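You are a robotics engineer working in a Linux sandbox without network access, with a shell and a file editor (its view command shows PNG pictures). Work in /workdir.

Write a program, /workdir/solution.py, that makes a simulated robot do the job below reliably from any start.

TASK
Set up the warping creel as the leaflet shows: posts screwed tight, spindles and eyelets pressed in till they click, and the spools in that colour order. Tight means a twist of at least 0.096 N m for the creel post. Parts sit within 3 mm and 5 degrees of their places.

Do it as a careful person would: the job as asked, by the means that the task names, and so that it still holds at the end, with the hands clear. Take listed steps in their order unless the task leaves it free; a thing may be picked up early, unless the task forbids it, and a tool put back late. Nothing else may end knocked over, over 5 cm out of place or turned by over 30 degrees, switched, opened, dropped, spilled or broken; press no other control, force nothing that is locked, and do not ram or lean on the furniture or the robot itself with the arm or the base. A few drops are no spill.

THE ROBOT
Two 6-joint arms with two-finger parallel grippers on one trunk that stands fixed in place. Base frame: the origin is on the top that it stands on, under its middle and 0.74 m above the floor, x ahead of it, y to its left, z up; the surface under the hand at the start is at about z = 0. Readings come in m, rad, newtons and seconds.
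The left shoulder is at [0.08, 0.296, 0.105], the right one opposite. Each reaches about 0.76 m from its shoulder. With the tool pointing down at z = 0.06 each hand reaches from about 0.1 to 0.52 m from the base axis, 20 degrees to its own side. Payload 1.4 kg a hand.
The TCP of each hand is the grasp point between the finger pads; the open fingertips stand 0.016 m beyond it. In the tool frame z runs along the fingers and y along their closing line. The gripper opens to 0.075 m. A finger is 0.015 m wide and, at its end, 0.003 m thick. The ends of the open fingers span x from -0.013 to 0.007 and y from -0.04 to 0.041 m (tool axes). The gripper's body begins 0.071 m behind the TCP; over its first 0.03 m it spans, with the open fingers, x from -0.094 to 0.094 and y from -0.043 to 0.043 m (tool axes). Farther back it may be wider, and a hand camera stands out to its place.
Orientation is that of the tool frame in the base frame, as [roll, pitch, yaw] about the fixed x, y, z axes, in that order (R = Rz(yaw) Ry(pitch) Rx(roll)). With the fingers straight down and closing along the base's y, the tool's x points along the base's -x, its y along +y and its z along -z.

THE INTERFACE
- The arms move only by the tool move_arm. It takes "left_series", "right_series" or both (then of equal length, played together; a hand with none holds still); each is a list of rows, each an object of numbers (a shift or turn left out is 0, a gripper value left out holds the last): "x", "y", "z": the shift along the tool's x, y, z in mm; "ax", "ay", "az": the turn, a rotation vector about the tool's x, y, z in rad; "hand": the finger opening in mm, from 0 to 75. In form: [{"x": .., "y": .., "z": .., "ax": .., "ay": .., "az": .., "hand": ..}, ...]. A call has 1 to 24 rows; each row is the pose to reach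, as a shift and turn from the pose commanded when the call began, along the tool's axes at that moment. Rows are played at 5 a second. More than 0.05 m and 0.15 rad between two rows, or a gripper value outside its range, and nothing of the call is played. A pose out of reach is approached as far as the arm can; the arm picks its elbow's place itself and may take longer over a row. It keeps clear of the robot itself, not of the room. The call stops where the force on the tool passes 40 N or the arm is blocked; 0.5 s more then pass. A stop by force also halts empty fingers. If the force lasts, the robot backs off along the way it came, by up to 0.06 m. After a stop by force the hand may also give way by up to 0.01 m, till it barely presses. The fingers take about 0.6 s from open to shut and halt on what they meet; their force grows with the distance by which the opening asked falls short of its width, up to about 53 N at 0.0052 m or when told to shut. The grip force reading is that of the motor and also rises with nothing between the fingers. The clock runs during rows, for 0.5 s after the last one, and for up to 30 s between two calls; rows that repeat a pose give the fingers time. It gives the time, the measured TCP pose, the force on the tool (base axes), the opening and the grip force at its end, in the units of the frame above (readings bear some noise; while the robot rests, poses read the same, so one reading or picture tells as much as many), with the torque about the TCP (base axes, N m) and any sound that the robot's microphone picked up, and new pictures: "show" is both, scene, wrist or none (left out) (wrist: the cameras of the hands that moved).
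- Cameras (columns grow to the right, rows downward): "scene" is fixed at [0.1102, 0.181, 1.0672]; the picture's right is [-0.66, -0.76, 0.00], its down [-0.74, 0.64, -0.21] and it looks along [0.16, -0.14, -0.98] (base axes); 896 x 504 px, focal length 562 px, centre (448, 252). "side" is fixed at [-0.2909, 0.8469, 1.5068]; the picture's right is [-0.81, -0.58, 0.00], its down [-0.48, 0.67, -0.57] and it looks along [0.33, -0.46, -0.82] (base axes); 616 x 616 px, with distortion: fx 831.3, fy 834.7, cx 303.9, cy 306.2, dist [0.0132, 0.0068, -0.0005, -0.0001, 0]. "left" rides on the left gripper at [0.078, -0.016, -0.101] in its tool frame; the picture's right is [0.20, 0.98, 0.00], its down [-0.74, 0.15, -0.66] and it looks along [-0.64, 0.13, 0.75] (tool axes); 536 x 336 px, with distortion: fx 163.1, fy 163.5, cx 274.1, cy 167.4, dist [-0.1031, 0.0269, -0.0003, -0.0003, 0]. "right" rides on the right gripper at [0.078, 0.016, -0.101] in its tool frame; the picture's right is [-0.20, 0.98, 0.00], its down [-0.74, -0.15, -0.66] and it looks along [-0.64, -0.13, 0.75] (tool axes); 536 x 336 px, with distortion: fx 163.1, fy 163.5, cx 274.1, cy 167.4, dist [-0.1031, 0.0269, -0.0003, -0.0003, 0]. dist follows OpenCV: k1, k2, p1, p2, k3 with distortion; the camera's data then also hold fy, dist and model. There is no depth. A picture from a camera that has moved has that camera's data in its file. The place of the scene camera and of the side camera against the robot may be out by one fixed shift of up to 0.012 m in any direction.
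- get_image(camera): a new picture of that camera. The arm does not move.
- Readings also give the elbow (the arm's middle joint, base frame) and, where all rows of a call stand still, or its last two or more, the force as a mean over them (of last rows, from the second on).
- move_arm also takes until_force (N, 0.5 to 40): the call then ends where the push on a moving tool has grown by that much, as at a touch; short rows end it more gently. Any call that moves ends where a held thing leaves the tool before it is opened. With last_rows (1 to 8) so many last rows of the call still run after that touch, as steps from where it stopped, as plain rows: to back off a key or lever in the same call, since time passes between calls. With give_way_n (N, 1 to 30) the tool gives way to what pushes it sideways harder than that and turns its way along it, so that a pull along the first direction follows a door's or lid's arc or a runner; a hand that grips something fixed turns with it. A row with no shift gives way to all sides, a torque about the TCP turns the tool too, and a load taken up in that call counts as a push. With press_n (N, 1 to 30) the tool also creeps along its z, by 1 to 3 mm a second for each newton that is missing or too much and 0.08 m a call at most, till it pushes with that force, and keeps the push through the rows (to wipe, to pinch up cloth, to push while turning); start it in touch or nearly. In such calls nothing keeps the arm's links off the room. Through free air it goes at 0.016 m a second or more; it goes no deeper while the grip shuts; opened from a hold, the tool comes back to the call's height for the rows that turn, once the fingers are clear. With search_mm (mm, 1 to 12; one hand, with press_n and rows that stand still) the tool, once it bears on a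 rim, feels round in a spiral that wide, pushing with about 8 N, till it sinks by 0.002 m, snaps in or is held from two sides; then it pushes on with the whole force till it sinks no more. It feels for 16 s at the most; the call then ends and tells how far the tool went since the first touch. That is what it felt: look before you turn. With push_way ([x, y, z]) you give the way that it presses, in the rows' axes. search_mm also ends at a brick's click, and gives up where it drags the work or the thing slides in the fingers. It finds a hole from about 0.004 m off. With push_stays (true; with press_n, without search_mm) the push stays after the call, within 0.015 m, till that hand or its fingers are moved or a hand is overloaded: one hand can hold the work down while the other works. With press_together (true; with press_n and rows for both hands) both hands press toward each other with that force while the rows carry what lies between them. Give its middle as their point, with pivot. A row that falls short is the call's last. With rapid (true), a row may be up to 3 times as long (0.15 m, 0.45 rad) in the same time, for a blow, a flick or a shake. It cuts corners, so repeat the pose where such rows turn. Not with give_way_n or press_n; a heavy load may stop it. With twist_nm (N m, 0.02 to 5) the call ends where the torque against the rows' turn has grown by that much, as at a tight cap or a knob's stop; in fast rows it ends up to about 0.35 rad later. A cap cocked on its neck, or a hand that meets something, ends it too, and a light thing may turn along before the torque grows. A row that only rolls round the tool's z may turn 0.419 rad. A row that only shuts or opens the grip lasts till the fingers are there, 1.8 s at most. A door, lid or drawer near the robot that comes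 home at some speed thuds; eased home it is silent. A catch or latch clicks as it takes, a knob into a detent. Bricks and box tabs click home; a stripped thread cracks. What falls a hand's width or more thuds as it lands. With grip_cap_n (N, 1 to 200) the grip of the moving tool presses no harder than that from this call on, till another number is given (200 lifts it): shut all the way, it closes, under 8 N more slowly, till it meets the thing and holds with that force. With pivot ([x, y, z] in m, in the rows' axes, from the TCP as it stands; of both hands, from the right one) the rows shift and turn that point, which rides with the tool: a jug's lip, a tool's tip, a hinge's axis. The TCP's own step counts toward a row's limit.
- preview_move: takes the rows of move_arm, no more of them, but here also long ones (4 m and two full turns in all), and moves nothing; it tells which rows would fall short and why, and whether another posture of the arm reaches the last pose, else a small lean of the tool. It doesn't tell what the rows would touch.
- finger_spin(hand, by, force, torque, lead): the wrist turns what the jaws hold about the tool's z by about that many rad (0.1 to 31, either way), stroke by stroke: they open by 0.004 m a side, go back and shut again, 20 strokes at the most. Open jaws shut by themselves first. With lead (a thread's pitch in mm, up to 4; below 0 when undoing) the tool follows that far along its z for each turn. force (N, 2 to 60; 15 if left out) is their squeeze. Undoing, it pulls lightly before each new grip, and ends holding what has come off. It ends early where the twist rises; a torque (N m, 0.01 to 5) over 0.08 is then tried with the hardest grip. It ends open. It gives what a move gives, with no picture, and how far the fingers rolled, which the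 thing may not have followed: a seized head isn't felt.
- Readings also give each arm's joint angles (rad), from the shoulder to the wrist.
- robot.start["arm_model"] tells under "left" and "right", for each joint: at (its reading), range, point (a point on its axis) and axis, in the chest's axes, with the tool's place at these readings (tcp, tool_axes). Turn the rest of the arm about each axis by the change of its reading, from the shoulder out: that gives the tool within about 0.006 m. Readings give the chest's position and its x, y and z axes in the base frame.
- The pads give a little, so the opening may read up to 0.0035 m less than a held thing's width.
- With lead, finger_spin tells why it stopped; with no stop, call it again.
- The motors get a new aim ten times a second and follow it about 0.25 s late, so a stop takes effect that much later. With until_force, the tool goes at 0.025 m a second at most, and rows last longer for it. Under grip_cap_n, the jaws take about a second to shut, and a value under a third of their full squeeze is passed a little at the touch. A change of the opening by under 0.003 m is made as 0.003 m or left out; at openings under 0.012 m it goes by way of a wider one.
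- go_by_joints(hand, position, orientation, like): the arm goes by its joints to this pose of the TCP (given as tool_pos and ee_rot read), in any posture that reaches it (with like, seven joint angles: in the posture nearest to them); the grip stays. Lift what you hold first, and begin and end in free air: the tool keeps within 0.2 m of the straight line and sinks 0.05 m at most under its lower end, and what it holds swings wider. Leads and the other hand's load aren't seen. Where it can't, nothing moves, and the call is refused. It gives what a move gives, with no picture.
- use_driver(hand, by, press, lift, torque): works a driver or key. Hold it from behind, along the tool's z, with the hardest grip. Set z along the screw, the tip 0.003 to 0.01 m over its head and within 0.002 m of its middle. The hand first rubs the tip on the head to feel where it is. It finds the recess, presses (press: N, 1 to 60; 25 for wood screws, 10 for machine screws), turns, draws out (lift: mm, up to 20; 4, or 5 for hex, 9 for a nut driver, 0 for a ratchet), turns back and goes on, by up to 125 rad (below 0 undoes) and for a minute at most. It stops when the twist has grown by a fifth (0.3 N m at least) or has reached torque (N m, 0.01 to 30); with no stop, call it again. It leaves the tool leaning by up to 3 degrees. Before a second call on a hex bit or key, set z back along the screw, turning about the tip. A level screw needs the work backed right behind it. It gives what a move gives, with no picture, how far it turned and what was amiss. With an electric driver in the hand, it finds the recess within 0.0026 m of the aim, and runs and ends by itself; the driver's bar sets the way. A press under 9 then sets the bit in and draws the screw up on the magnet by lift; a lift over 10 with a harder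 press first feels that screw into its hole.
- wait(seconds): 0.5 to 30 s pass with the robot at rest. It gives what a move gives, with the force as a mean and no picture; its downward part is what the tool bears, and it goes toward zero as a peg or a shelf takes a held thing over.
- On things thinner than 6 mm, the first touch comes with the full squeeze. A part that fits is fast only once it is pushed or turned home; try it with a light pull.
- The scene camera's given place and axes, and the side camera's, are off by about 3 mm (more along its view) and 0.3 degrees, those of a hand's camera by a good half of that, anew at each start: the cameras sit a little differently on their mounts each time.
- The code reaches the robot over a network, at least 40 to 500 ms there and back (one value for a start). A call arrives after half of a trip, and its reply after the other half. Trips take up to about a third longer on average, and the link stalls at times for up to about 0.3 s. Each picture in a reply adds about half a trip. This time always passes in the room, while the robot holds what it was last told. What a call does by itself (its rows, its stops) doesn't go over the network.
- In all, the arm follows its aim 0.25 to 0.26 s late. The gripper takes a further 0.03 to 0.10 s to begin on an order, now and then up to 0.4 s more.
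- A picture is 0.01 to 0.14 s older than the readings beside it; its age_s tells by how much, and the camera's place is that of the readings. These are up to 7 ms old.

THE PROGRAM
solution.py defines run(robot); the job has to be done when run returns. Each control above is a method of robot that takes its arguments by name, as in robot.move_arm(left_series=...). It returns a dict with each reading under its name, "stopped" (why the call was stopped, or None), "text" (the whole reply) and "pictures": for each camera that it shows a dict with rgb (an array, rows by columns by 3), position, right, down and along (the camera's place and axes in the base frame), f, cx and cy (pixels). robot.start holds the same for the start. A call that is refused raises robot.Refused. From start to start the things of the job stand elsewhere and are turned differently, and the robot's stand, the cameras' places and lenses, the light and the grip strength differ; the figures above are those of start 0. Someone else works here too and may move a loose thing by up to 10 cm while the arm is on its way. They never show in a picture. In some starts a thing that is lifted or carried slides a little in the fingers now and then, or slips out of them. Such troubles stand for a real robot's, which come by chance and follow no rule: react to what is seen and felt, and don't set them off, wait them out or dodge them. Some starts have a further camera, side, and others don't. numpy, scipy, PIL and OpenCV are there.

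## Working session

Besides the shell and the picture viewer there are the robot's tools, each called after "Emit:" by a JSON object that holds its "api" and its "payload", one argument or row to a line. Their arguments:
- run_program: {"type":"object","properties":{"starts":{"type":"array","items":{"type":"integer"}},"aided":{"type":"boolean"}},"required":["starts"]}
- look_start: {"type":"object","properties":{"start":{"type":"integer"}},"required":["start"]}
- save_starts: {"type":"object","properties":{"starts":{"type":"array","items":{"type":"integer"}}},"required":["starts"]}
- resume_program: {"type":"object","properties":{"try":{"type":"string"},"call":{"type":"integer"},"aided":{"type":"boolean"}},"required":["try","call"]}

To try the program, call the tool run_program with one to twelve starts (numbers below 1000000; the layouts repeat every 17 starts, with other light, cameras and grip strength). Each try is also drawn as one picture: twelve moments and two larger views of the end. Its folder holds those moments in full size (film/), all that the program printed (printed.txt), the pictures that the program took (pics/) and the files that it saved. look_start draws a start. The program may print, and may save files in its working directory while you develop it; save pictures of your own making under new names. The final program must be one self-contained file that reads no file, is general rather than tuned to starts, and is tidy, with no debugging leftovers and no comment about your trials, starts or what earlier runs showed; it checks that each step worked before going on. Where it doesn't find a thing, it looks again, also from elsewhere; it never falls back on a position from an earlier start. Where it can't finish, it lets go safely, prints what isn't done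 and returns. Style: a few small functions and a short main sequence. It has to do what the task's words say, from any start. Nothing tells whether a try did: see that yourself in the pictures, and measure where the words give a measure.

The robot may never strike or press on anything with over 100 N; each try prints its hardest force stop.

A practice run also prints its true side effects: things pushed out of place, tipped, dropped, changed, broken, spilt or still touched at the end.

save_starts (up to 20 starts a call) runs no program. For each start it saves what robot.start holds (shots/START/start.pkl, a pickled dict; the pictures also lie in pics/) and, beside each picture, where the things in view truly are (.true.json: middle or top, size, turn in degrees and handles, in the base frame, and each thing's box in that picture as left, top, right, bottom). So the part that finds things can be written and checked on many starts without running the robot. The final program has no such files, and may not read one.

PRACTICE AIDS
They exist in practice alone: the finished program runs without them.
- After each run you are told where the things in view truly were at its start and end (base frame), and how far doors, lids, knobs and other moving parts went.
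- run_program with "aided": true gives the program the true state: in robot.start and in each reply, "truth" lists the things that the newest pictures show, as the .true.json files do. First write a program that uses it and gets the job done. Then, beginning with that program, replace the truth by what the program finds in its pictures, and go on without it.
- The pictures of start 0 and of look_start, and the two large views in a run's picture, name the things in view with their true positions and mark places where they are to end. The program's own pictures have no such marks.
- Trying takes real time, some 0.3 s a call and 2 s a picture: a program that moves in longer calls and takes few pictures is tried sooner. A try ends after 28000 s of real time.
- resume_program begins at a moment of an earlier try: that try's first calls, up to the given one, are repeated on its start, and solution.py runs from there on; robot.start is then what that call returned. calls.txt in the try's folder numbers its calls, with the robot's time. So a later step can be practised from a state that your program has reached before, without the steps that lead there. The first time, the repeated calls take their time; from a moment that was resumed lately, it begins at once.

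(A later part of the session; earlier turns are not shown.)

View /workdir/runs/029_start70/film.png

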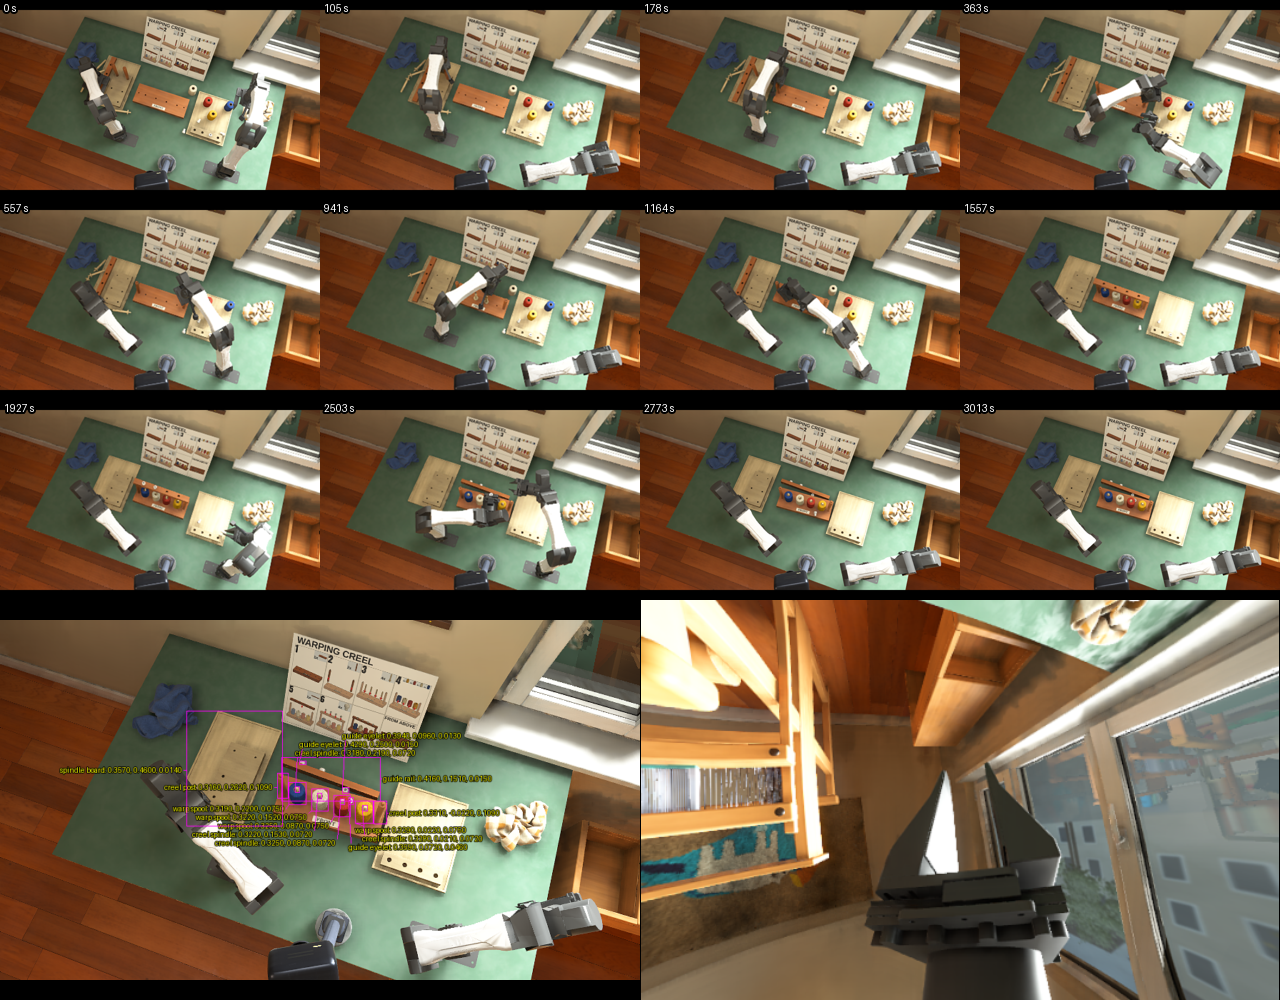

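```bash
cd /workdir; cp solution.py built_029.py; ls runs/029_start70; cat runs/029_start70/printed.txt; cat src/h_skill.py src/i_main.py
```

```text
calls.txt
film
film.png
pics
printed.txt
solution.py
Not finished, as the eyelet did not click. Still to be mounted: eyelet, eyelet.
from g_look import *

# ---------------------------------------------------------------- handling the parts

NEAR, HOOK_TILT, PATIENCE = 5 * MM, 14 * DEG, 2400
TURNING_GRIP, TIGHT, THREAD_TURNS, PUSHES = 28, 0.11, 4.4, (8, 14, 19, 24, 28, 32, 35)


class Seat:
    """The place of a part on the part in another seat."""

    def __init__(self, kind, on, place, turn=0.0, part=None):
        self.kind, self.on, self.local, self.part, self.done = kind, on, pose(place, Z * turn), part, False

    def at(self, height=0.0):
        return self.on.part.pose @ self.local @ pose(Z * height)


def has_hold(arm, grip):
    """Whether the fingers stand as far apart as they do with this grip."""
    return abs(arm.opening - grip.width + 1.3 * MM) < 2.7 * MM


def loosen(arm, share=1.0):
    """Allow that the held thing may have slid between the pads."""
    arm.world.doubt(arm.held, share * SLIDE, arm.hand.pose)


def jog(fixture, size):
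    """Allow that a fixture may have been pushed by about size mm."""
    fixture.world.forget(fixture, 1, size * spread(1, 1, 0, 0, 0, 0.3))


def reach_for(shop, thing, grasp):
    """Put the open fingers round a thing, drawing back while they come to rest beside the mark; gives the last view."""
    arm, drift = turn_of(grasp.arm), np.zeros(3)
    start = stand_off(arm, thing.pose @ grasp.turn @ grasp.hold, grasp.opening)
    need(set_opening(arm, grasp.opening) and travel(arm, arm.posture(start)), 'there is no way to the ' + thing.kind)
    for attempt in range(3):
        view = shop.look(arm)
        need(min(other.trust for other in shop.loose()) > LOST, 'things have moved')
        mark = thing.pose @ grasp.turn @ grasp.hold
        need(arm.move(pose(-drift) @ mark, 7 * MM), 'the hand stopped short of the ' + thing.kind)
        miss = (arm.hand.pose - mark)[:3, 3]
        log('   reached', miss / MM, arm.force)
        if norm(miss) < (3.5 + attempt) * MM and miss[2] < 3.5 * MM:
            return view
        drift = np.clip(drift + 0.6 * miss, -4 * MM, 4 * MM)
        arm.move(start)
    raise Snag('the fingers do not get round the ' + thing.kind)


def disturbed(before, after):
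    """Whether a fixture that one view showed clearly is no longer at its place in the next."""
    tallies = [np.c_[tally, after.tally[thing]] for thing, tally in before.tally.items() if thing.kind in FIXTURES]
    return any(expected.min() > 25 and 0.45 * (shown / expected)[0] > max((shown / expected)[1], 0.18) for expected, shown in tallies)


def take(shop, thing, grasp):
    """Pick a thing up and lift it clear."""
    arm, before = grasp.arm, reach_for(shop, thing, grasp)
    arm.grip(0, grasp.grip.force)
    grips = [grasp.grip] + [GRIPS[thing.kind], *MAKESHIFTS.get(thing.kind, [])] * (grasp.grip is not GRIPS[thing.kind])
    thing.grip = next((grip for grip in grips if has_hold(arm, grip)), grasp.grip)
    hand = arm.hand.pose
    miss = twist(inv(hand) @ thing.pose @ grasp.turn @ grasp.hold)
    log('   gripped %.1f' % (arm.opening / MM), miss / spread(*[1] * 6))
    for kind in FIXTURES[1:]:
        jog(shop[kind], 0.3)
    if arm.opening < 7 * MM:
        shop.phantoms.append((thing.shape, middle(thing)))
    need(has_hold(arm, thing.grip), 'the fingers missed the ' + thing.kind)
    thing.place(hand @ pose(miss[:3] * (X + Z), miss[3:] * Y) @ inv(grasp.hold), spread(1.2, 0.4, 1.2, 0.5, 3, 0.5), arm.hand, hand)
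    arm.held = thing
    need(arm.move(pose(Z * LIFT) @ hand, 5 * MM) and has_hold(arm, thing.grip), 'the %s did not come up' % thing.kind)
    if disturbed(before, shop.look(arm)):
        arm.move(hand, 5 * MM)
        let_go(arm, thing.pose, spread(3, 3, 2, 3, 3, 3))
        raise Snag('the tray came up with the ' + thing.kind)


def let_go(arm, where, sigma, parent=None):
    """Open the fingers, with the thing coming to rest at a pose, and draw the hand back."""
    thing = arm.held
    arm.grip(thing.grip.width + 0.7 * thing.grip.spare)
    arm.held = None
    thing.place(where, sigma, parent)
    arm.world.look(arm)
    arm.move(stand_off(arm, arm.hand.pose, arm.opening), 7 * MM)


def put_down(shop, arm, places):
    """Put the held thing down at the easiest of these resting places, from just above it if the fingers need the room."""
    thing = arm.held
    for drop in (0, 5 * MM, 12 * MM):
        merit, turns = rate_at_rest(arm, thing, thing.grip, pose(drop * Z) @ places, inv(thing.local)[None], least=-2 * MM)
        order = np.argsort(5 * norm(places[:, :3, 3] - thing.pose[:3, 3], axis=1) - merit[:, 0])[:min(np.isfinite(merit).sum(), 5)]
        for place in places[order] @ turns[order, 0]:
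            if travel(arm, arm.posture(pose(Z * (drop + 0.02)) @ place @ inv(thing.local))):
                shop.look(arm)
                need(arm.move(pose(drop * Z) @ place @ inv(thing.local), 5 * MM), 'the %s was not put down' % thing.kind)
                return let_go(arm, pose((thing.pose - place)[:3, 3] * [1, 1, 0]) @ place, spread(2, 2, 2, 2, 2, 2))
    raise Snag('there is no way to put the %s down' % thing.kind)


class Fitting:
    """Guides the part in an arm's fingers into its seat, while the other hand's camera watches from the side."""

    def __init__(self, arm, seat):
        self.arm, self.seat, self.part, self.grip, self.shop = arm, seat, arm.held, arm.held.grip, arm.world
        merit, turns = rate_at_seat(arm, self.part, seat, inv(self.part.local)[None], least=-2 * MM)
        need(np.isfinite(merit[0]), 'the %s is held awry' % seat.kind)
        self.turn, tips = turns[0], np.outer(POST_ROW, X) if seat.kind == 'rail' else [Z * self.part.shape.bounds[0, 2]]
        self.tips = np.array(sorted(tips, key=lambda tip: norm(apply(self.part.local, tip))))
        self.aims = np.tile(Z * (self.grip.entry + HOVER), (len(tips), 1))
        self.misses, self.lean = [[] for _ in tips], np.zeros(3)

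    def homes(self):
        return apply(self.seat.at() @ self.turn, self.tips)

    def offsets(self):
        """Where each tip of the part is against its home."""
        return apply(self.part.pose, self.tips) - self.homes()

    def drifts(self):
        """How far each tip is wont to end beside its aim."""
        return np.array([sum(misses, np.zeros(3)) / (len(misses) + 0.5) for misses in self.misses])

    def tool(self):
        """The tool pose that puts the tips at their aims."""
        centre, aims = self.homes().mean(0), self.aims - self.drifts()
        levers = self.homes() - centre
        turn = self.lean + np.cross(levers, aims).sum(0) / (np.square(levers).sum() + 1e-9)
        return pose(centre + aims.mean(0), turn) @ pose(-centre) @ self.seat.at() @ self.turn @ inv(self.part.local)

    def check(self, moved):
        need(moved and has_hold(self.arm, self.grip), 'the %s met something' % self.seat.kind)

    def go(self, k, height, step):
        self.aims[k, 2] = height
        self.check(self.arm.move(self.tool(), step))

    def watch(self, k):
        """Bring the other hand's camera to where it sees a tip well, from another side than before."""
        other, ring = self.arm.other, 7 * MM * heading(np.arange(4) * np.pi / 2)
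        points = apply(self.part.pose, self.tips[k]) + np.vstack([0 * Z, ring, ring + 8 * MM * Z, 0.03 * Z, 0.06 * Z])
        eyes = [arm.camera.pose[:3, 3] for arm in (self.arm, other)][:1 + bool(self.misses[k])]
        any(travel(other, q) for q in viewpoints(other, points, (0.16, 0.38), eyes, sideways=True)[:6])

    def look(self, share):
        loosen(self.arm, share)
        views = [self.shop.look(arm) for arm in self.shop.arms]
        if share == 1 and self.seat.kind in ('post', 'spindle'):
            slide_into_place(self.part, views)
        need(self.part.trust > LOST, 'the %s is not to be seen in the hand' % self.seat.kind)

    def approach(self, k, aside):
        """Bring a tip to a point just over its hole."""
        self.aims[k] = Z * (self.grip.entry + NEAR) + aside
        for _ in range(4):
            if norm((self.offsets() - self.aims)[k] * [1, 1, 0.3]) < 1.2 * MM:
                return
            self.check(self.arm.move(self.tool(), 3 * MM) if k else self.arm.creep(self.tool()))
            log('     near', self.offsets()[k] / MM)
            self.misses[k].append((self.offsets() - self.aims + self.drifts())[k].clip(-5 * MM, 5 * MM))

    def sinks(self, k):
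        """Lower a tip into its hole; tells whether it went along, by the arm's readings and then by the pictures."""
        for depth in (5 * MM, min(self.grip.entry - self.grip.release + MM, 11 * MM)):
            self.go(k, self.grip.entry - depth, 3 * MM)
            log('     sink %.0f' % (depth / MM), self.offsets()[k] / MM, self.arm.force)
            if self.offsets()[k, 2] > self.grip.entry - 1.2 * MM - 0.3 * depth:
                return False
        self.look(0.3)
        log('     seen', self.offsets()[k] / MM)
        return self.offsets()[k, 2] < self.grip.entry - 4 * MM and norm(self.offsets()[k, :2]) < 4 * MM

    def enter(self, k):
        """Get one tip into its hole, trying again a little aside while it lands on the rim."""
        entry = self.grip.entry
        for attempt in range(13):
            if attempt % 6 == 0:
                self.watch(k)
            self.look(0.3 if attempt % 3 else 1)
            log('   hover', k, attempt, self.offsets()[k] / MM, 'in hand', twist(self.part.local) / spread(*[1] * 6))
            self.approach(k, heading(2.4 * attempt) * np.clip(0.35 * (attempt - 3), 0, 2.5) * MM)
            if attempt:
                if self.sinks(k):
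                    return
                self.go(k, entry + HOVER, 6 * MM)
                jog(self.shop.base, 0.2)
        raise Snag('the %s does not go in' % self.seat.kind)

    def run(self):
        need(any(travel(self.arm, self.arm.posture(pose(Z * more) @ self.tool())) for more in (0.01, 0)),
             'there is no way to the seat of the ' + self.seat.kind)
        for k in range(len(self.tips)):
            self.enter(k)
        if self.offsets()[:, 2].max() > self.grip.release + 0.02:
            park(self.arm.other)
        self.go(slice(None), self.grip.release - MM, 5 * MM)
        log('   down', self.offsets().ravel() / MM, self.arm.force)
        need((self.offsets()[:, 2] < self.grip.entry - 2.5 * MM).all(), 'the %s sticks' % self.seat.kind)
        self.seat.part = self.part
        jog(self.shop.base, 0.3)
        let_go(self.arm, self.seat.at(self.grip.release - MM), spread(0.3, 0.3, 2, 0.5, 0.5, 0), self.seat.on.part)
        self.shop.look(self.arm.other)
        log('   seated', twist(inv(self.seat.at()) @ self.part.pose) / spread(*[1] * 6), self.part.trust)
        need(self.part.trust > LOST, 'the %s did not stay in its seat' % self.seat.kind)


class Hooking(Fitting):
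    """Fits a stubby peg whose place in the fingers is vague: it is drawn tilted over its hole till its low edge catches."""

    def aim(self, way, along, aside, height):
        """Aim at the pose in which the peg leans toward a level way; the rest is in mm from the hole's mouth."""
        self.lean = HOOK_TILT * np.cross(Z, way)
        self.aims[0] = (along * way + aside * np.cross(Z, way) + height * Z) * MM + self.grip.entry * Z
        return self.tool()

    def ways(self):
        """Level ways toward which the arm has room to tilt the peg, the best first."""
        closing = self.arm.hand.pose[:3, 1]
        ways = heading(np.arctan2(closing[1], closing[0]) + np.arange(8) * np.pi / 4)
        q = self.arm.posture(np.array([[self.aim(way, along, 0, height) for along, height in ((0, -6), (-4, 6), (5, 0))] for way in ways]))
        gaps = clearance(self.arm, np.nan_to_num(q[:, 0]), alone=True)
        merit = 20 * np.minimum(room(q).min(1), 0.12) + np.minimum(gaps / MM, 2) - np.abs(ways @ closing)
        return ways[np.argsort(-merit)[:np.sum((room(q).min(1) > 0.02) & (gaps > -2 * MM))]]

    def depth(self):
        return self.grip.entry - self.offsets()[0, 2]

    def catches(self, way, aside):
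        """Draw the peg along a line over the hole; tells whether it dropped."""
        across, depths = np.cross(Z, way), []
        for along, height in ((-4, 5), (-4, -8), (0, -8), (2.5, -8), (5, -8)):
            if not self.arm.move(self.aim(way, along, aside, height), 3 * MM):
                return False
            depths.append(self.depth())
            log('     hook', self.offsets()[0] @ np.c_[way, across] / MM, '%.1f' % (depths[-1] / MM))
            if height < 0 and depths[-1] > min(depths[1] + 2.5 * MM, 3 * MM):
                return True
            if along in (-4, 2.5):
                self.misses[0].append(across * np.clip((self.offsets() - self.aims + self.drifts())[0] @ across, -4 * MM, 4 * MM))
        return False

    def rights(self):
        """Set the caught peg upright where it is and lower it; tells whether it went deep."""
        self.lean, self.misses, self.aims = np.zeros(3), [[]], self.offsets()
        self.go(0, self.grip.release - 2 * MM, 2 * MM)
        log('     sink', self.offsets()[0] / MM, self.arm.force)
        felt = self.depth()
        self.look(0.3)
        log('     seen', self.offsets()[0] / MM)
        return felt + self.depth() > 10 * MM and self.depth() > 3.5 * MM and norm(self.offsets()[0, :2]) < 7 * MM

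    def enter(self, k):
        for turn in range(2):
            self.watch(k)
            self.look(1)
            log('   hover', k, turn, self.offsets()[k] / MM, 'in hand', twist(self.part.local) / spread(*[1] * 6))
            for way in self.ways()[:turn + 1][-1:]:
                for aside in (0, 2.3, -2.3, 4.5, -4.5):
                    if self.catches(way, aside) and self.rights():
                        return
                    self.aims = self.offsets()
                    self.go(k, self.grip.entry + 8 * MM, 5 * MM)
                    jog(self.shop.base, 0.2)
        raise Snag('the %s does not go in' % self.seat.kind)


def drag(arm, q):
    """Play a stroke; gives the mean torque that the wrist bore in it."""
    torques = []
    for part in np.array_split(q[1:], 2):
        need(arm.play(part, rest=0) or 'left the tool' in arm.reply['text'], 'the post could not be turned')
        torques += [STIFFNESS[5] * arm.strain[5], arm.reply[arm.side + '_wrist_torque'][2]]
    return np.mean(torques)


def screw(shop, seat):
    """Turn a post stroke by stroke till the fingers, with a squeeze that twists well enough, twice slip on it."""
    post = seat.part
    arm, hold = turning_hold(post)
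    q = stroke(turn_of(arm), post, hold)
    need(len(q) > 6 and set_opening(arm, 0.04) and travel(arm, arm.posture(stand_off(arm, arm.tool(q[0]), 0.04))),
         'there is no way to turn the post')
    shop.look(arm)
    need(post.trust > LOST and arm.move(arm.tool(stroke(arm, post, hold)[0]), 7 * MM), 'the post is not within reach')
    turned, slips = 0, 0
    while (slips < 2 or turned < THREAD_TURNS) and turned < 2 * THREAD_TURNS:
        q = stroke(arm, post, hold)
        need(arm.play(q[:1]) and arm.grip(0, TURNING_GRIP) and has_hold(arm, post.grip), 'the fingers missed the post')
        torque = drag(arm, q)
        arm.grip(0.036)
        torque += drag(arm, q[::-1])
        turned, slips = turned + (len(q) - 1) * 6.5 / 360, (slips + 1) * (torque > TIGHT)
        jog(shop.base, 2.5 if slips else 0.5)
        shop.forget(post, 1, spread(0, 0, 0.6, 0, 0, 0))
        shop.look(arm)
        log('   stroke %.2f torque %.2f' % (turned, torque), twist(inv(seat.at()) @ post.pose) / spread(*[1] * 6))
    arm.move(stand_off(arm, arm.hand.pose, arm.opening), 7 * MM)
    need(slips >= 2, 'the post does not tighten')


def press(shop, seat):
    """Bear down on a part with the shut fingertips, ever harder, till it clicks."""
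    part = seat.part
    top = Z * part.shape.bounds[1, 2]
    options = sorted((option for arm in shop.arms for option in push_poses(arm, apply(part.pose, top))), key=lambda o: o[0])
    for _, arm, tool in options[:5]:
        if set_opening(turn_of(arm), 0) and travel(arm, arm.posture(pose(apply(part.pose, top) + 0.014 * Z) @ tool)):
            break
    else:
        raise Snag('there is no way to press the ' + seat.kind)
    for height in (5 * MM, -2 * MM):
        shop.look(arm)
        need(part.trust > LOST and arm.move(pose(apply(part.pose, top) + height * Z) @ tool, 3 * MM), 'the %s is not within reach' % seat.kind)
    q, clicks = arm.q, arm.clicks
    give = yielding(arm, q, apply(part.pose, top))
    log('   press', arm.side, 'lean %.0f' % (np.arccos(-tool[2, 2]) / DEG), give * 30 / DEG)
    for force in PUSHES:
        if not arm.steer([forward(np.clip(q + force * give, LOW + 0.003, HIGH - 0.003), arm.side)] * 2) or arm.clicks > clicks:
            break
        log('    push', force, arm.force, (arm.q - q) / DEG)
    arm.steer([forward(q + share * force * give, arm.side) for share in (0.6, 0.3, 0, 0)])
    arm.move(pose(apply(part.pose, top) + 0.014 * Z) @ tool, 5 * MM)
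    jog(shop.base, 1)
    shop.look(arm)
    need(arm.clicks > clicks, 'the %s did not click' % seat.kind)


def bring(shop, seat):
    """Fetch a part and set it into its seat; if no one grasp will do for that, put it down in between."""
    for _ in range(4):
        thing = fetch(shop, seat.kind)
        grasp, rest = plan(thing, seat)
        need(grasp, 'the %s cannot be grasped' % seat.kind)
        log(' ', seat.kind, middle(thing) / MM, grasp.arm.side, 'merit %.1f' % grasp.merit, twist(grasp.hold) / spread(*[1] * 6), 'rest' if rest is not None else '')
        take(shop, thing, grasp)
        if rest is None:
            return (Hooking if seat.kind == 'eyelet' else Fitting)(grasp.arm, seat).run()
        put_down(shop, grasp.arm, rest[None])
        thing.tries = -1
    raise Snag('the %s cannot be brought to its seat' % seat.kind)


def lift_out(arm):
    """Raise the held thing straight up till it is clear of everything, or as far as the arm can."""
    tools = pose(Z * np.arange(0.02, 0.125, 0.01)[:, None]) @ arm.hand.pose
    tools = tools[np.cumprod(joint_room(arm.posture(tools)) > 0.01) > 0]
    if len(tools):
        arm.move(tools[np.minimum(clearance(arm, arm.posture(tools), load=load_of(arm), alone=True), 0.02).argmax()], 5 * MM)


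def free_hands(shop):
    """Get both hands empty and clear of things."""
    for arm in shop.arms:
        thing = arm.held
        if thing and has_hold(arm, thing.grip):
            lift_out(turn_of(arm))
            put_down(shop, arm, resting_places(thing))
        elif thing:
            thing.place(thing.pose, np.zeros(6))
            arm.held, thing.trust = None, 2 * LOST
        if clearance(arm, arm.q[None]) < 0.01:
            arm.grip(min(arm.opening + 0.008, 0.075))
            arm.move(stand_off(arm, arm.hand.pose, arm.opening), 7 * MM)


def recover(shop, seat):
    """After a snag, empty the hands and find again what has left its place."""
    free_hands(shop)
    if seat.part and seat.part.trust < LOST:
        seat.part.place(seat.part.pose, np.zeros(6))
        seat.part.trust, seat.part = 2 * LOST, None
    catch_up(shop, [])


def mount(shop, seat):
    """Fill a seat and make its part fast, with fresh tries after snags."""
    deadline = shop.clock() + PATIENCE
    for attempt in itertools.count():
        try:
            if attempt:
                recover(shop, seat)
            if seat.part is None:
                bring(shop, seat)
            if seat.kind in FASTENING:
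                FASTENING[seat.kind](shop, seat)
            seat.part.place(seat.at(), spread(0.2, 0.2, 0.3, 0.15, 0.15, 0), seat.on.part)
            seat.done = True
            return
        except (Snag, ValueError, shop.robot.Refused) as snag:
            log('SNAG', snag, '' if isinstance(snag, Snag) else __import__('traceback').format_exc())
            need(attempt < 15 and shop.clock() < deadline, str(snag))
            for arm in shop.arms:
                arm.shunned.append(arm.q)


FASTENING = {'post': screw, 'spindle': press, 'eyelet': press}


def seats_of(base, colours):
    """The seats of the creel, in the order of the leaflet."""
    base = Seat('base', None, (0, 0, 0), part=base)
    posts = [Seat('post', base, (0, y, BASE_TOP)) for y in POST_ROW]
    spindles = [Seat('spindle', base, (0, y, BASE_TOP)) for y in ROW]
    spools = [Seat(colour, spindle, (0, 0, 0.005)) for colour, spindle in zip(colours, spindles)]
    rail = Seat('rail', base, (0, 0, BASE_TOP + POST_HEIGHT), 90 * DEG)
    return [*posts, *spindles, *spools, rail, *(Seat('eyelet', rail, (x, 0, RAIL_HEIGHT)) for x in ROW)]


def clear_hands(shop):
    """Put down what is still held and fold both arms away."""
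    try:
        free_hands(shop)
    except Snag as snag:
        print('A hand is not free, as %s.' % snag)
    for arm in shop.arms * 2:
        park(arm)
from h_skill import *

# ---------------------------------------------------------------- the job


def run(robot):
    shop, seats = Shop(robot), []
    try:
        seats = seats_of(shop.base, survey(shop))
        for seat in seats:
            mount(shop, seat)
        print('The creel is set up.')
    except (Snag, ValueError, robot.Refused) as snag:
        print('Not finished, as %s. Still to be mounted: %s.' % (snag, ', '.join(s.kind for s in seats if not s.done) or 'all parts'))
    finally:
        clear_hands(shop)
```

```bash
cd /workdir/runs/029_start70; head -5 calls.txt; ls pics | wc -l; ls pics | head -5; grep -n -i -E 'click|thud|sound|stop' calls.txt | cut -c1-200 | tail -40; ls film
```

```text
1 1.6 s move_arm
2 3.4 s move_arm
3 6.2 s move_arm
4 9.3 s move_arm
5 9.4 s get_image
862
000_left.json
000_left.png
000_right.json
000_right.png
000_scene.json
00_0s.png
01_105s.png
02_178s.png
03_363s.png
04_557s.png
05_941s.png
06_1164s.png
07_1557s.png
08_1927s.png
09_2503s.png
10_2773s.png
11_3013s.png
```

```bash
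cd /workdir; cat src/d_arm.py src/e_plan.py
```

```text
from c2_find import *

# ---------------------------------------------------------------- the arms

MASSES = ((1, (0, 0, 0.13), 1.2), (2, (0.12, 0, 0.055), 1.0), (3, (0.06, 0, 0.05), 0.47), (4, (0, 0, 0), 0.4),
          (5, (0.06, 0, -0.013), 0.5))
FRICTION = np.array([0.25, 0.55, 0.55, 0.42, 0.38, 0.4]) * DEG
# How far each joint trails its aim by friction and for a N m of weight, and how well that is known beforehand.
LAG = np.c_[FRICTION, np.array([0, 0, -0.05, 0.1, -0.5, 0]) * DEG]
LAG_DOUBT = np.c_[0.2 * FRICTION, np.array([0.01, 0.03, 0.04, 0.3, 0.8, 0.8]) * DEG]
STIFFNESS, RUN_UP = np.array([80, 80, 80, 10, 10, 10]), 1.2 * DEG
# An arm's unknowns: shift and turn of its foot, and for each joint its offset, its give for a N m and its play.
ARM_MEAN = np.r_[spread(5, 0, -1, 0, -0.3, 0), np.array([0, 0, 0, 0.5, 0, 0, 0, .05, .06, .8, 1.2, 1, .2, .05, 0, 0, 0, 0]) * DEG]
ARM_DOUBT = np.r_[spread(12, 8, 5, .5, .6, .6), np.array([.8, .8, .8, 2.5, 1.6, 1.6, 0, .05, .06, .4, .6, .6, .1, .05, .05, .1, .1, .1]) * DEG]
HAND_DOUBT = spread(0.6, 0.6, 0.6, 0.17, 0.17, 0.17)


def joint_moments(frames, point, force):
    """Moment about each joint of a force at a point."""
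    return np.stack([(np.cross(point - m[..., :3, 3], force) * (m[..., :3, :3] @ axis)).sum(-1)
                     for m, axis in zip(frames, AXES)], -1)


def weight_moments(frames):
    return sum(joint_moments(frames, frames[i][..., :3, :3] @ centre + frames[i][..., :3, 3], -9.81 * mass * Z)
               * (np.arange(6) <= i) for i, centre, mass in MASSES)


def between(a, b, step, turn):
    """Poses on the straight way from a to b, no more than a step and a turn apart."""
    move = twist(inv(a) @ b)
    n = int(max(norm(move[:3]) / step, norm(move[3:]) / turn)) + 1
    share = np.arange(1, n + 1)[:, None] / n
    return a @ pose(share * move[:3], share * move[3:])


def picture_pose(picture):
    return frame(picture['position'], picture['right'], picture['along'])


class Arm(Node):
    """An arm: where its tool truly is for a posture as read, and the moves that take it to a posture."""

    def __init__(self, world, robot, side):
        super().__init__(world, np.eye(4), ARM_DOUBT)
        self.robot, self.side, self.error, self.held, self.clicks = robot, side, ARM_MEAN.copy(), None, 0
        self.hand, self.plinth = Node(world, np.eye(4), HAND_DOUBT, self), Node(world, np.eye(4), kind='foot')
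        self.aim, self.adrift, self.shunned = self.reading(robot.start), False, []
        self.lag, self.lag_cov = LAG.copy(), np.square(LAG_DOUBT)[:, None] * np.eye(2)
        self.q, self.slack, self.way = inverse(self.aim, side), np.zeros(6), np.zeros(6)
        self.camera = Node(world, inv(self.aim) @ picture_pose(robot.start['pictures'][side]),
                           spread(1.5, 1.5, 1.5, 0.2, 0.2, 0.2), self.hand)
        self.read(robot.start)

    @property
    def other(self):
        return next(arm for arm in self.world.arms if arm is not self)

    def reading(self, reply):
        return pose(reply[self.side + '_tool_pos'], Rotation.from_euler('xyz', reply[self.side + '_ee_rot']).as_rotvec())

    def read(self, reply):
        q = inverse(self.reading(reply), self.side)
        keep = np.exp(-norm(q - self.q) / 0.6)
        self.world.forget(self.hand, keep, HAND_DOUBT * np.sqrt(1 - keep ** 2))
        self.hand.local = pose(*np.split(keep * twist(self.hand.local), 2))
        self.slack = np.clip(self.slack + (q - self.q) / (0.2 * DEG), -1, 1)
        self.q, self.reply, self.opening = q, reply, reply[self.side + '_opening']
        self.strain = np.nan_to_num(inverse(self.aim, self.side) - q)
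        self.force = np.array(reply.get(self.side + '_mean force', reply[self.side + '_wrist_force']))
        self.shift(0)

    def foot(self):
        return pose(SHOULDER[self.side] + self.error[:3], self.error[3:6]) @ pose(-SHOULDER[self.side])

    def bend(self, q, load=0):
        """How far the joints truly stand from their readings."""
        offset, give, play = self.error[6:].reshape(3, 6)
        return offset + give * (weight_moments(link_frames(q, self.side)) + load) - play * self.slack

    def frames(self, q, load=0):
        """True frames of the links and the tool at postures q."""
        foot = self.foot()
        return [foot @ m for m in link_frames(q + self.bend(q, load), self.side)]

    def tool(self, q):
        return self.frames(q)[-1] @ self.hand.local

    def posture(self, tool):
        """Joint readings that truly put the tool at these poses; NaN where out of reach."""
        real = inverse(inv(self.foot()) @ tool @ inv(self.hand.local), self.side)
        return real - self.bend(np.nan_to_num(real) - self.error[6:12])

    def shift(self, step):
        self.error = self.error + step
        self.links = self.frames(self.q, STIFFNESS * (np.clip(self.strain, -1.5 * FRICTION, 1.5 * FRICTION) - self.strain))
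        self.local, self.plinth.local = self.links[-1], self.foot() @ pose(SHOULDER[self.side] * [1, 1, 0])

    def sensitivity(self):
        turn, tcp = self.local[:3, :3], self.local[:3, 3]
        axes = [*np.eye(3), *(m[:3, :3] @ axis for m, axis in zip(self.links, AXES))]
        points = [SHOULDER[self.side]] * 3 + [m[:3, 3] for m in self.links]
        turns = np.array([np.r_[np.cross(a, tcp - p) @ turn, a @ turn] for a, p in zip(axes, points)]).T
        joints = turns[:, 3:]
        return np.hstack([np.vstack([turn.T, np.zeros((3, 3))]), turns,
                          joints * weight_moments(self.links), -joints * self.slack])

    def balls(self, q, opening=None):
        """Centres (for each posture) and radii of the balls that fill the hand and the links."""
        frames = self.frames(q)
        groups = [(frames[-1], hand_balls(self.side, self.opening if opening is None else opening))]
        groups += [(frames[i], balls) for i, balls in LINK_BALLS.items()]
        return (np.concatenate([apply(m, balls[:, :3]) for m, balls in groups], -2),
                np.concatenate([balls[:, 3] for _, balls in groups]))

    def call(self, aims, opening=None, **options):
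        """Play up to 24 aims for the tool, as read; tells whether all were played."""
        steps = [twist(inv(self.aim) @ m) * np.repeat([1000, 1], 3) for m in aims]
        grip = {} if opening is None else {'hand': float(np.clip(opening / MM, 0, 75))}
        rows = [dict(zip(('x', 'y', 'z', 'ax', 'ay', 'az'), step.tolist()), **grip) for step in steps]
        reply = self.robot.move_arm(**{self.side + '_series': rows}, **options)
        self.clicks += 'snap' in reply['text'] or 'click' in reply['text']
        whole = not reply['stopped'] and 'out of reach' not in reply['text']
        self.aim = aims[-1] if whole else self.reading(reply)
        for arm in self.world.arms:
            arm.adrift |= not whole
            arm.read(reply)
        return whole

    def take_aim(self):
        """After a stop the robot's aim is not known exactly: give it a new one, the pose at which the arm stands."""
        position, orientation, like = (list(self.reply[self.side + name]) for name in ('_tool_pos', '_ee_rot', '_joint angles'))
        try:
            reply = self.robot.go_by_joints(hand=self.side, position=position, orientation=orientation, like=like)
        except self.robot.Refused:
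            return
        self.aim, self.adrift = self.reading(self.reply), bool(reply['stopped'])
        self.read(reply)

    def burdens(self, q):
        return np.c_[self.way, weight_moments(link_frames(q, self.side))]

    def learn(self, moved):
        """Note how far the joints that have just moved freely trail their aims."""
        burdens = self.burdens(self.q)
        reach = np.einsum('jab,jb->ja', self.lag_cov, burdens) * (np.abs(moved) > 2 * DEG)[:, None]
        gain = reach / ((reach * burdens).sum(1) + (0.4 * DEG) ** 2)[:, None]
        self.lag = self.lag + gain * (self.strain - (self.lag * burdens).sum(1))[:, None]
        self.lag_cov = self.lag_cov - gain[:, :, None] * reach[:, None]

    def play(self, postures, opening=None, rest=1, **options):
        """Go through postures, aiming beyond each by what friction, weight and play hold back."""
        aims = []
        for before, q in zip([self.q, *postures], postures):
            self.way = np.clip(self.way + (q - before) / (0.12 * DEG), -1, 1)
            beyond = (self.lag * self.burdens(q)).sum(1) + self.error[18:] * (self.way - self.slack)
            aims.append(forward(np.clip(q + beyond, LOW + 0.003, HIGH - 0.003), self.side))
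        return self.steer(aims + aims[-1:] * rest, opening, **options)

    def steer(self, aims, opening=None, **options):
        """Play any number of aims, with rows put between those that lie too far apart."""
        if self.adrift:
            self.take_aim()
        rows = []
        for before, aim in zip([self.aim, *aims], aims):
            rows += list(between(before, aim, 0.045, 0.14))
        return all(self.call(rows[i:i + 24], opening, **options) for i in range(0, len(rows), 24))

    def move(self, tool, step=12 * MM):
        """Take the tool straight to a true pose; tells whether it could."""
        postures = self.line(tool, step)
        return bool((joint_room(postures) > 0).all()) and self.play(postures)

    def creep(self, tool):
        """Take the tool to a true pose by a slow run-up from above, long enough for every joint to come unstuck."""
        goal, above = self.posture(np.array([tool, pose(8 * MM * Z) @ tool]))
        raising = np.sign(joint_moments(link_frames(goal, self.side), tool[:3, 3], Z) + 1e-3)
        start = np.where(np.abs(above - goal) > RUN_UP, above, goal + RUN_UP * raising).clip(LOW + 0.01, HIGH - 0.01)
        return min(joint_room(goal), joint_room(start)) > 0 and self.play(
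            [*self.sweep(self.q, start, 12 * MM), *np.linspace(start, goal, 5)])

    def grip(self, opening, force=200):
        return self.call([self.aim] * (6 if opening == 0 else 3), opening, grip_cap_n=force)

    def sweep(self, a, b, step=35 * MM):
        """Postures from a to b, close enough together to be rows."""
        fine = np.linspace(a, b, 41)
        m = forward(fine, self.side)
        turn = Rotation.from_matrix(np.swapaxes(m[:-1, :3, :3], 1, 2) @ m[1:, :3, :3]).magnitude()
        cost = np.r_[0, np.cumsum(np.maximum(norm(np.diff(m[:, :3, 3], axis=0), axis=1) / step, turn / 0.115) + 1e-9)]
        return a + (b - a) * np.interp(np.linspace(0, cost[-1], int(cost[-1]) + 2)[1:], cost, np.linspace(0, 1, 41))[:, None]

    def line(self, tool, step=12 * MM):
        """Postures that take the tool straight to a true pose."""
        return self.posture(between(self.hand.pose, tool, step, 0.1))
from d_arm import *

# ---------------------------------------------------------------- keeping clear

DOWN = np.diag([-1.0, 1, -1, 1])
TRANSIT, HEAP = 25 * MM, 0.07
WEIGHTS = np.array([1, 1, 1, 0.5, 0.5, 0.25])


def ball_gap(a, a_radii, b, b_radii):
    square = (a * a).sum(-1)[..., None] + (b * b).sum(-1)[..., None, :] - 2 * a @ np.swapaxes(b, -1, -2)
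    return (np.sqrt(np.maximum(square, 0)) - a_radii[:, None] - b_radii).min((-1, -2))


def solid_gap(things, centres, radii, limit=0.06):
    """For each set of balls the least gap to the things and the table, up to a limit."""
    gaps = np.minimum(centres[..., 2] - radii, limit)
    reach = np.array([centres.reshape(-1, 3).min(0), centres.reshape(-1, 3).max(0)]) + np.outer([-1, 1], [radii.max() + limit] * 3)
    for thing in things:
        m, (lo, hi) = thing.pose, thing.shape.bounds
        if (np.abs(apply(m, (lo + hi) / 2) - reach.mean(0)) > (np.abs(m[:3, :3]) @ (hi - lo) + reach[1] - reach[0]) / 2).any():
            continue
        local = apply(inv(m), centres)
        near = np.maximum(lo - local, local - hi).max(-1) - radii < gaps
        gaps[near] = np.minimum(gaps[near], thing.shape.distance(local[near]) - np.broadcast_to(radii, near.shape)[near])
    return gaps.min(-1)


def heap_gap(world, centres, radii):
    """For each set of balls the least gap to the clutter on the table, taken as heaps with steep sides."""
    height = centres[..., 2]
    return (np.maximum(height - HEAP, (height + 2 * on_map(world.clutter, centres)) / np.sqrt(5)) - radii).min(-1)


def clearance(arm, q, opening=None, ignore=(), load=None, alone=False):
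    """Least gap of the arm to anything, at postures q; load is a shape and its pose in the hand."""
    frames, world = arm.frames(q), arm.world
    things = [thing for thing in world.things if thing not in ignore and thing is not arm.held]
    hand = hand_balls(arm.side, arm.opening if opening is None else opening)
    hand[2 * len(FINGER):, 3] += 4 * MM
    if load:
        balls = load[0].balls
        hand = np.vstack([hand, np.c_[apply(load[1], balls[:, :3]), balls[:, 3]]])
    centres, radii = apply(frames[-1], hand[:, :3]), hand[:, 3]
    links = np.concatenate([apply(frames[i], balls[:, :3]) for i, balls in LINK_BALLS.items()], -2)
    link_radii = np.concatenate([balls[:, 3] for balls in LINK_BALLS.values()])
    outer = (hand[:, 2] > -0.125) & ((np.arange(len(hand)) % 3 == 0) | (radii > 0.015))
    gaps = [solid_gap(things, centres, radii), heap_gap(world, centres, radii),
            solid_gap([thing for thing in things if thing.kind != 'foot'], links, link_radii + 10 * MM),
            ball_gap(centres[:, outer], radii[outer], links[:, :10], link_radii[:10])]
    if not alone:
        gaps.append(ball_gap(np.concatenate([centres[:, outer], links], 1), np.r_[radii[outer], link_radii] + 20 * MM,
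                             *(part[::2] for part in arm.other.balls(arm.other.q))))
    return np.min(gaps, 0)


def load_of(arm):
    return arm.held and (arm.held.shape, inv(arm.hand.pose) @ arm.held.pose)


def room(q):
    """Angle left to a joint's limit, a stretched elbow or a wrist near the shoulder's axis; negative beyond them."""
    wrist = (LINKS[1, 0] + LINKS[2, 2] * np.sin(q[..., 1]) + norm(LINKS[3]) * np.sin(q[..., 1] + q[..., 2] + 1.3306)
             + LINKS[4, 0] * np.cos(q[..., 1:4].sum(-1)))
    return np.fmin(joint_room(q), np.minimum(3 * (wrist - 0.035), q[..., 2] + 1.17))


def usable(q):
    return room(q) > 0.015


def detours(arm, start, goal):
    """Postures that a way from start to goal might pass through."""
    rng, tools = np.random.default_rng(0), []
    for m in (arm.tool(start), arm.tool(goal)):
        inward = unit((SHOULDER[arm.side] - m[:3, 3]) * [1, 1, 0])
        tools += [pose(Z * up + back * inward) @ m for up in (0.04, 0.08, 0.14, 0.2) for back in (0, 0.05)]
        tools += [m @ pose(step) for step in (-0.05 * X, 0.09 * X, -0.05 * Z, -0.09 * Z)]
    return np.vstack([np.clip(arm.posture(np.array(tools)), LOW + 0.05, HIGH - 0.05),
                      [q - up * np.array([0, 1, 0.3, 0, 0, 0]) for q in (start, goal, (start + goal) / 2) for up in (0.15, 0.3, 0.5)],
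                      start + rng.uniform(-0.2, 1.2, (60, 6)) * (goal - start) + rng.normal([0, -0.3, -0.2, 0, 0, 0], 0.25, (60, 6))])


def route(arm, goal, margin, slope):
    """Corners of a way through free air to a posture, or None; the gap kept grows by slope from both ends."""
    load, ends = load_of(arm), np.array([arm.q, goal])
    gaps, places = clearance(arm, ends, load=load), forward(ends, arm.side)

    def free(a, b):
        q = np.linspace(a, b, 3 * len(arm.sweep(a, b)) + 4)
        m = forward(q, arm.side)[:, None]
        away = norm((m - places)[..., :3, 3], axis=-1) + 0.03 * norm((m - places)[..., :3, :3], axis=(-1, -2))
        wanted = np.minimum((gaps - 4 * MM + slope * away).min(1), margin)
        return (usable(q) | (away.min(1) < 0.05)).all() and all(
            (clearance(arm, q[k::3], load=load) >= wanted[k::3]).all() for k in (1, 2, 0))

    if free(*ends):
        return [goal]
    vias = detours(arm, *ends)
    vias = vias[usable(vias)]
    points = np.vstack([ends, vias[clearance(arm, vias, load=load) > 0.6 * margin]])
    length = norm((points[:, None] - points) * WEIGHTS, axis=-1) ** 1.3 + 0.1
    checked = np.eye(len(points), dtype=bool)
    for _ in range(150):
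        way, before = [1], dijkstra(length, indices=0, return_predecessors=True)[1]
        while way[0] > 0:
            way.insert(0, before[way[0]])
        if way[0] < 0:
            break
        for a, b in zip(way, way[1:]):
            if not (checked[a, b] or free(points[a], points[b])):
                length[a, b] = length[b, a] = 0
                break
            checked[a, b] = checked[b, a] = True
        else:
            return list(points[way[1:]])
    return None


def travel(arm, goal):
    """Go through free air to a posture; tells whether the arm got there."""
    if joint_room(goal) <= 0:
        return False
    for margin, slope, step in ((TRANSIT, 0.2, 35 * MM), (0.5 * TRANSIT, 0.06, 18 * MM)):
        corners = route(arm, goal, margin, slope)
        if corners:
            rows = [q for a, b in zip([arm.q] + corners, corners) for q in (*arm.sweep(a, b, step), b)]
            last_leg = goal - [arm.q, *corners][-2]
            if not arm.play(rows):
                return False
            arm.learn(last_leg)
            return True
    return False


def set_opening(arm, opening):
    """Give the empty hand an opening, at a place that has room for it; tells whether it could."""
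    if abs(opening - arm.opening) < 2 * MM:
        return True
    places = np.vstack([arm.q, detours(arm, arm.q, arm.q)])
    gaps = np.min([clearance(arm, np.nan_to_num(places), each) for each in np.linspace(arm.opening, opening, 5)], 0)
    return (gaps[0] > 8 * MM or any(travel(arm, q) for q in places[usable(places) & (gaps > 15 * MM)][:3])) and arm.grip(opening, 30)


def effort(arm, q):
    return norm((q - arm.q) * WEIGHTS, axis=-1)


def aloft(arm, q):
    """Which postures keep the arm well clear of what is known, and above small things that aren't."""
    centres, radii = arm.balls(q)
    return (clearance(arm, q, load=load_of(arm)) > TRANSIT) & ((centres[..., 2] - radii).min(1) > 0.045)


def hidden(arm, points, eyes):
    """For each eye the share of the points that things or the other arm hide from it."""
    (centres, radii), count = arm.other.balls(arm.other.q), 0
    for point in points:
        rays = unit(eyes - point)
        along = np.maximum(rays @ (centres - point).T, 0)
        behind_arm = np.square(centres - point).sum(1) - along ** 2 < (radii + 0.06 * along + 2 * MM) ** 2
        count = count + (behind_arm.any(1) | (arm.world.cast(point, rays)[0] < norm(eyes - point, axis=1)))
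    return count / len(points)


def viewpoints(arm, points, distances, others, sideways=False):
    """Free postures, the best first, from which the hand's camera sees points, and from another side than other eyes."""
    rng, n, target = arm.world.rng, 9000 if sideways else 1500, points[0]
    lean, away = rng.uniform(0.5, 1.55, n) if sideways else 0.7 * np.sqrt(rng.uniform(0, 1, n)), rng.uniform(*distances, n)
    eye = pose(target, heading(rng.uniform(0, 2 * np.pi, n)) * lean[:, None]) @ about_z(rng.uniform(0, 2 * np.pi, n)) @ pose(Z * away[:, None])
    aside = rng.normal([-0.4, 0, 0], [0.06, 0.3 if sideways else 0.1, 0], (n, 3))
    q = arm.posture(eye @ DOWN @ pose((0, 0, 0), aside) @ inv(arm.camera.local))
    good = np.flatnonzero(room(q) > 0.08)[:n // 12]
    good = good[[free for i in range(0, len(good), 100) for free in aloft(arm, q[good[i:i + 100]])]]
    rays = eye[good, :3, 2]
    cost = 0.2 * effort(arm, q[good]) + 4 * hidden(arm, points, eye[good, :3, 3]) + 8 * away[good] + (1 - rays[:, 2]) * (not sideways)
    for other in others:
        cost += 3 * np.maximum((0.95 if sideways else 0.45) - norm(np.cross(rays, unit(other - target)), axis=1), 0)
    return q[good[np.argsort(cost)]]
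```

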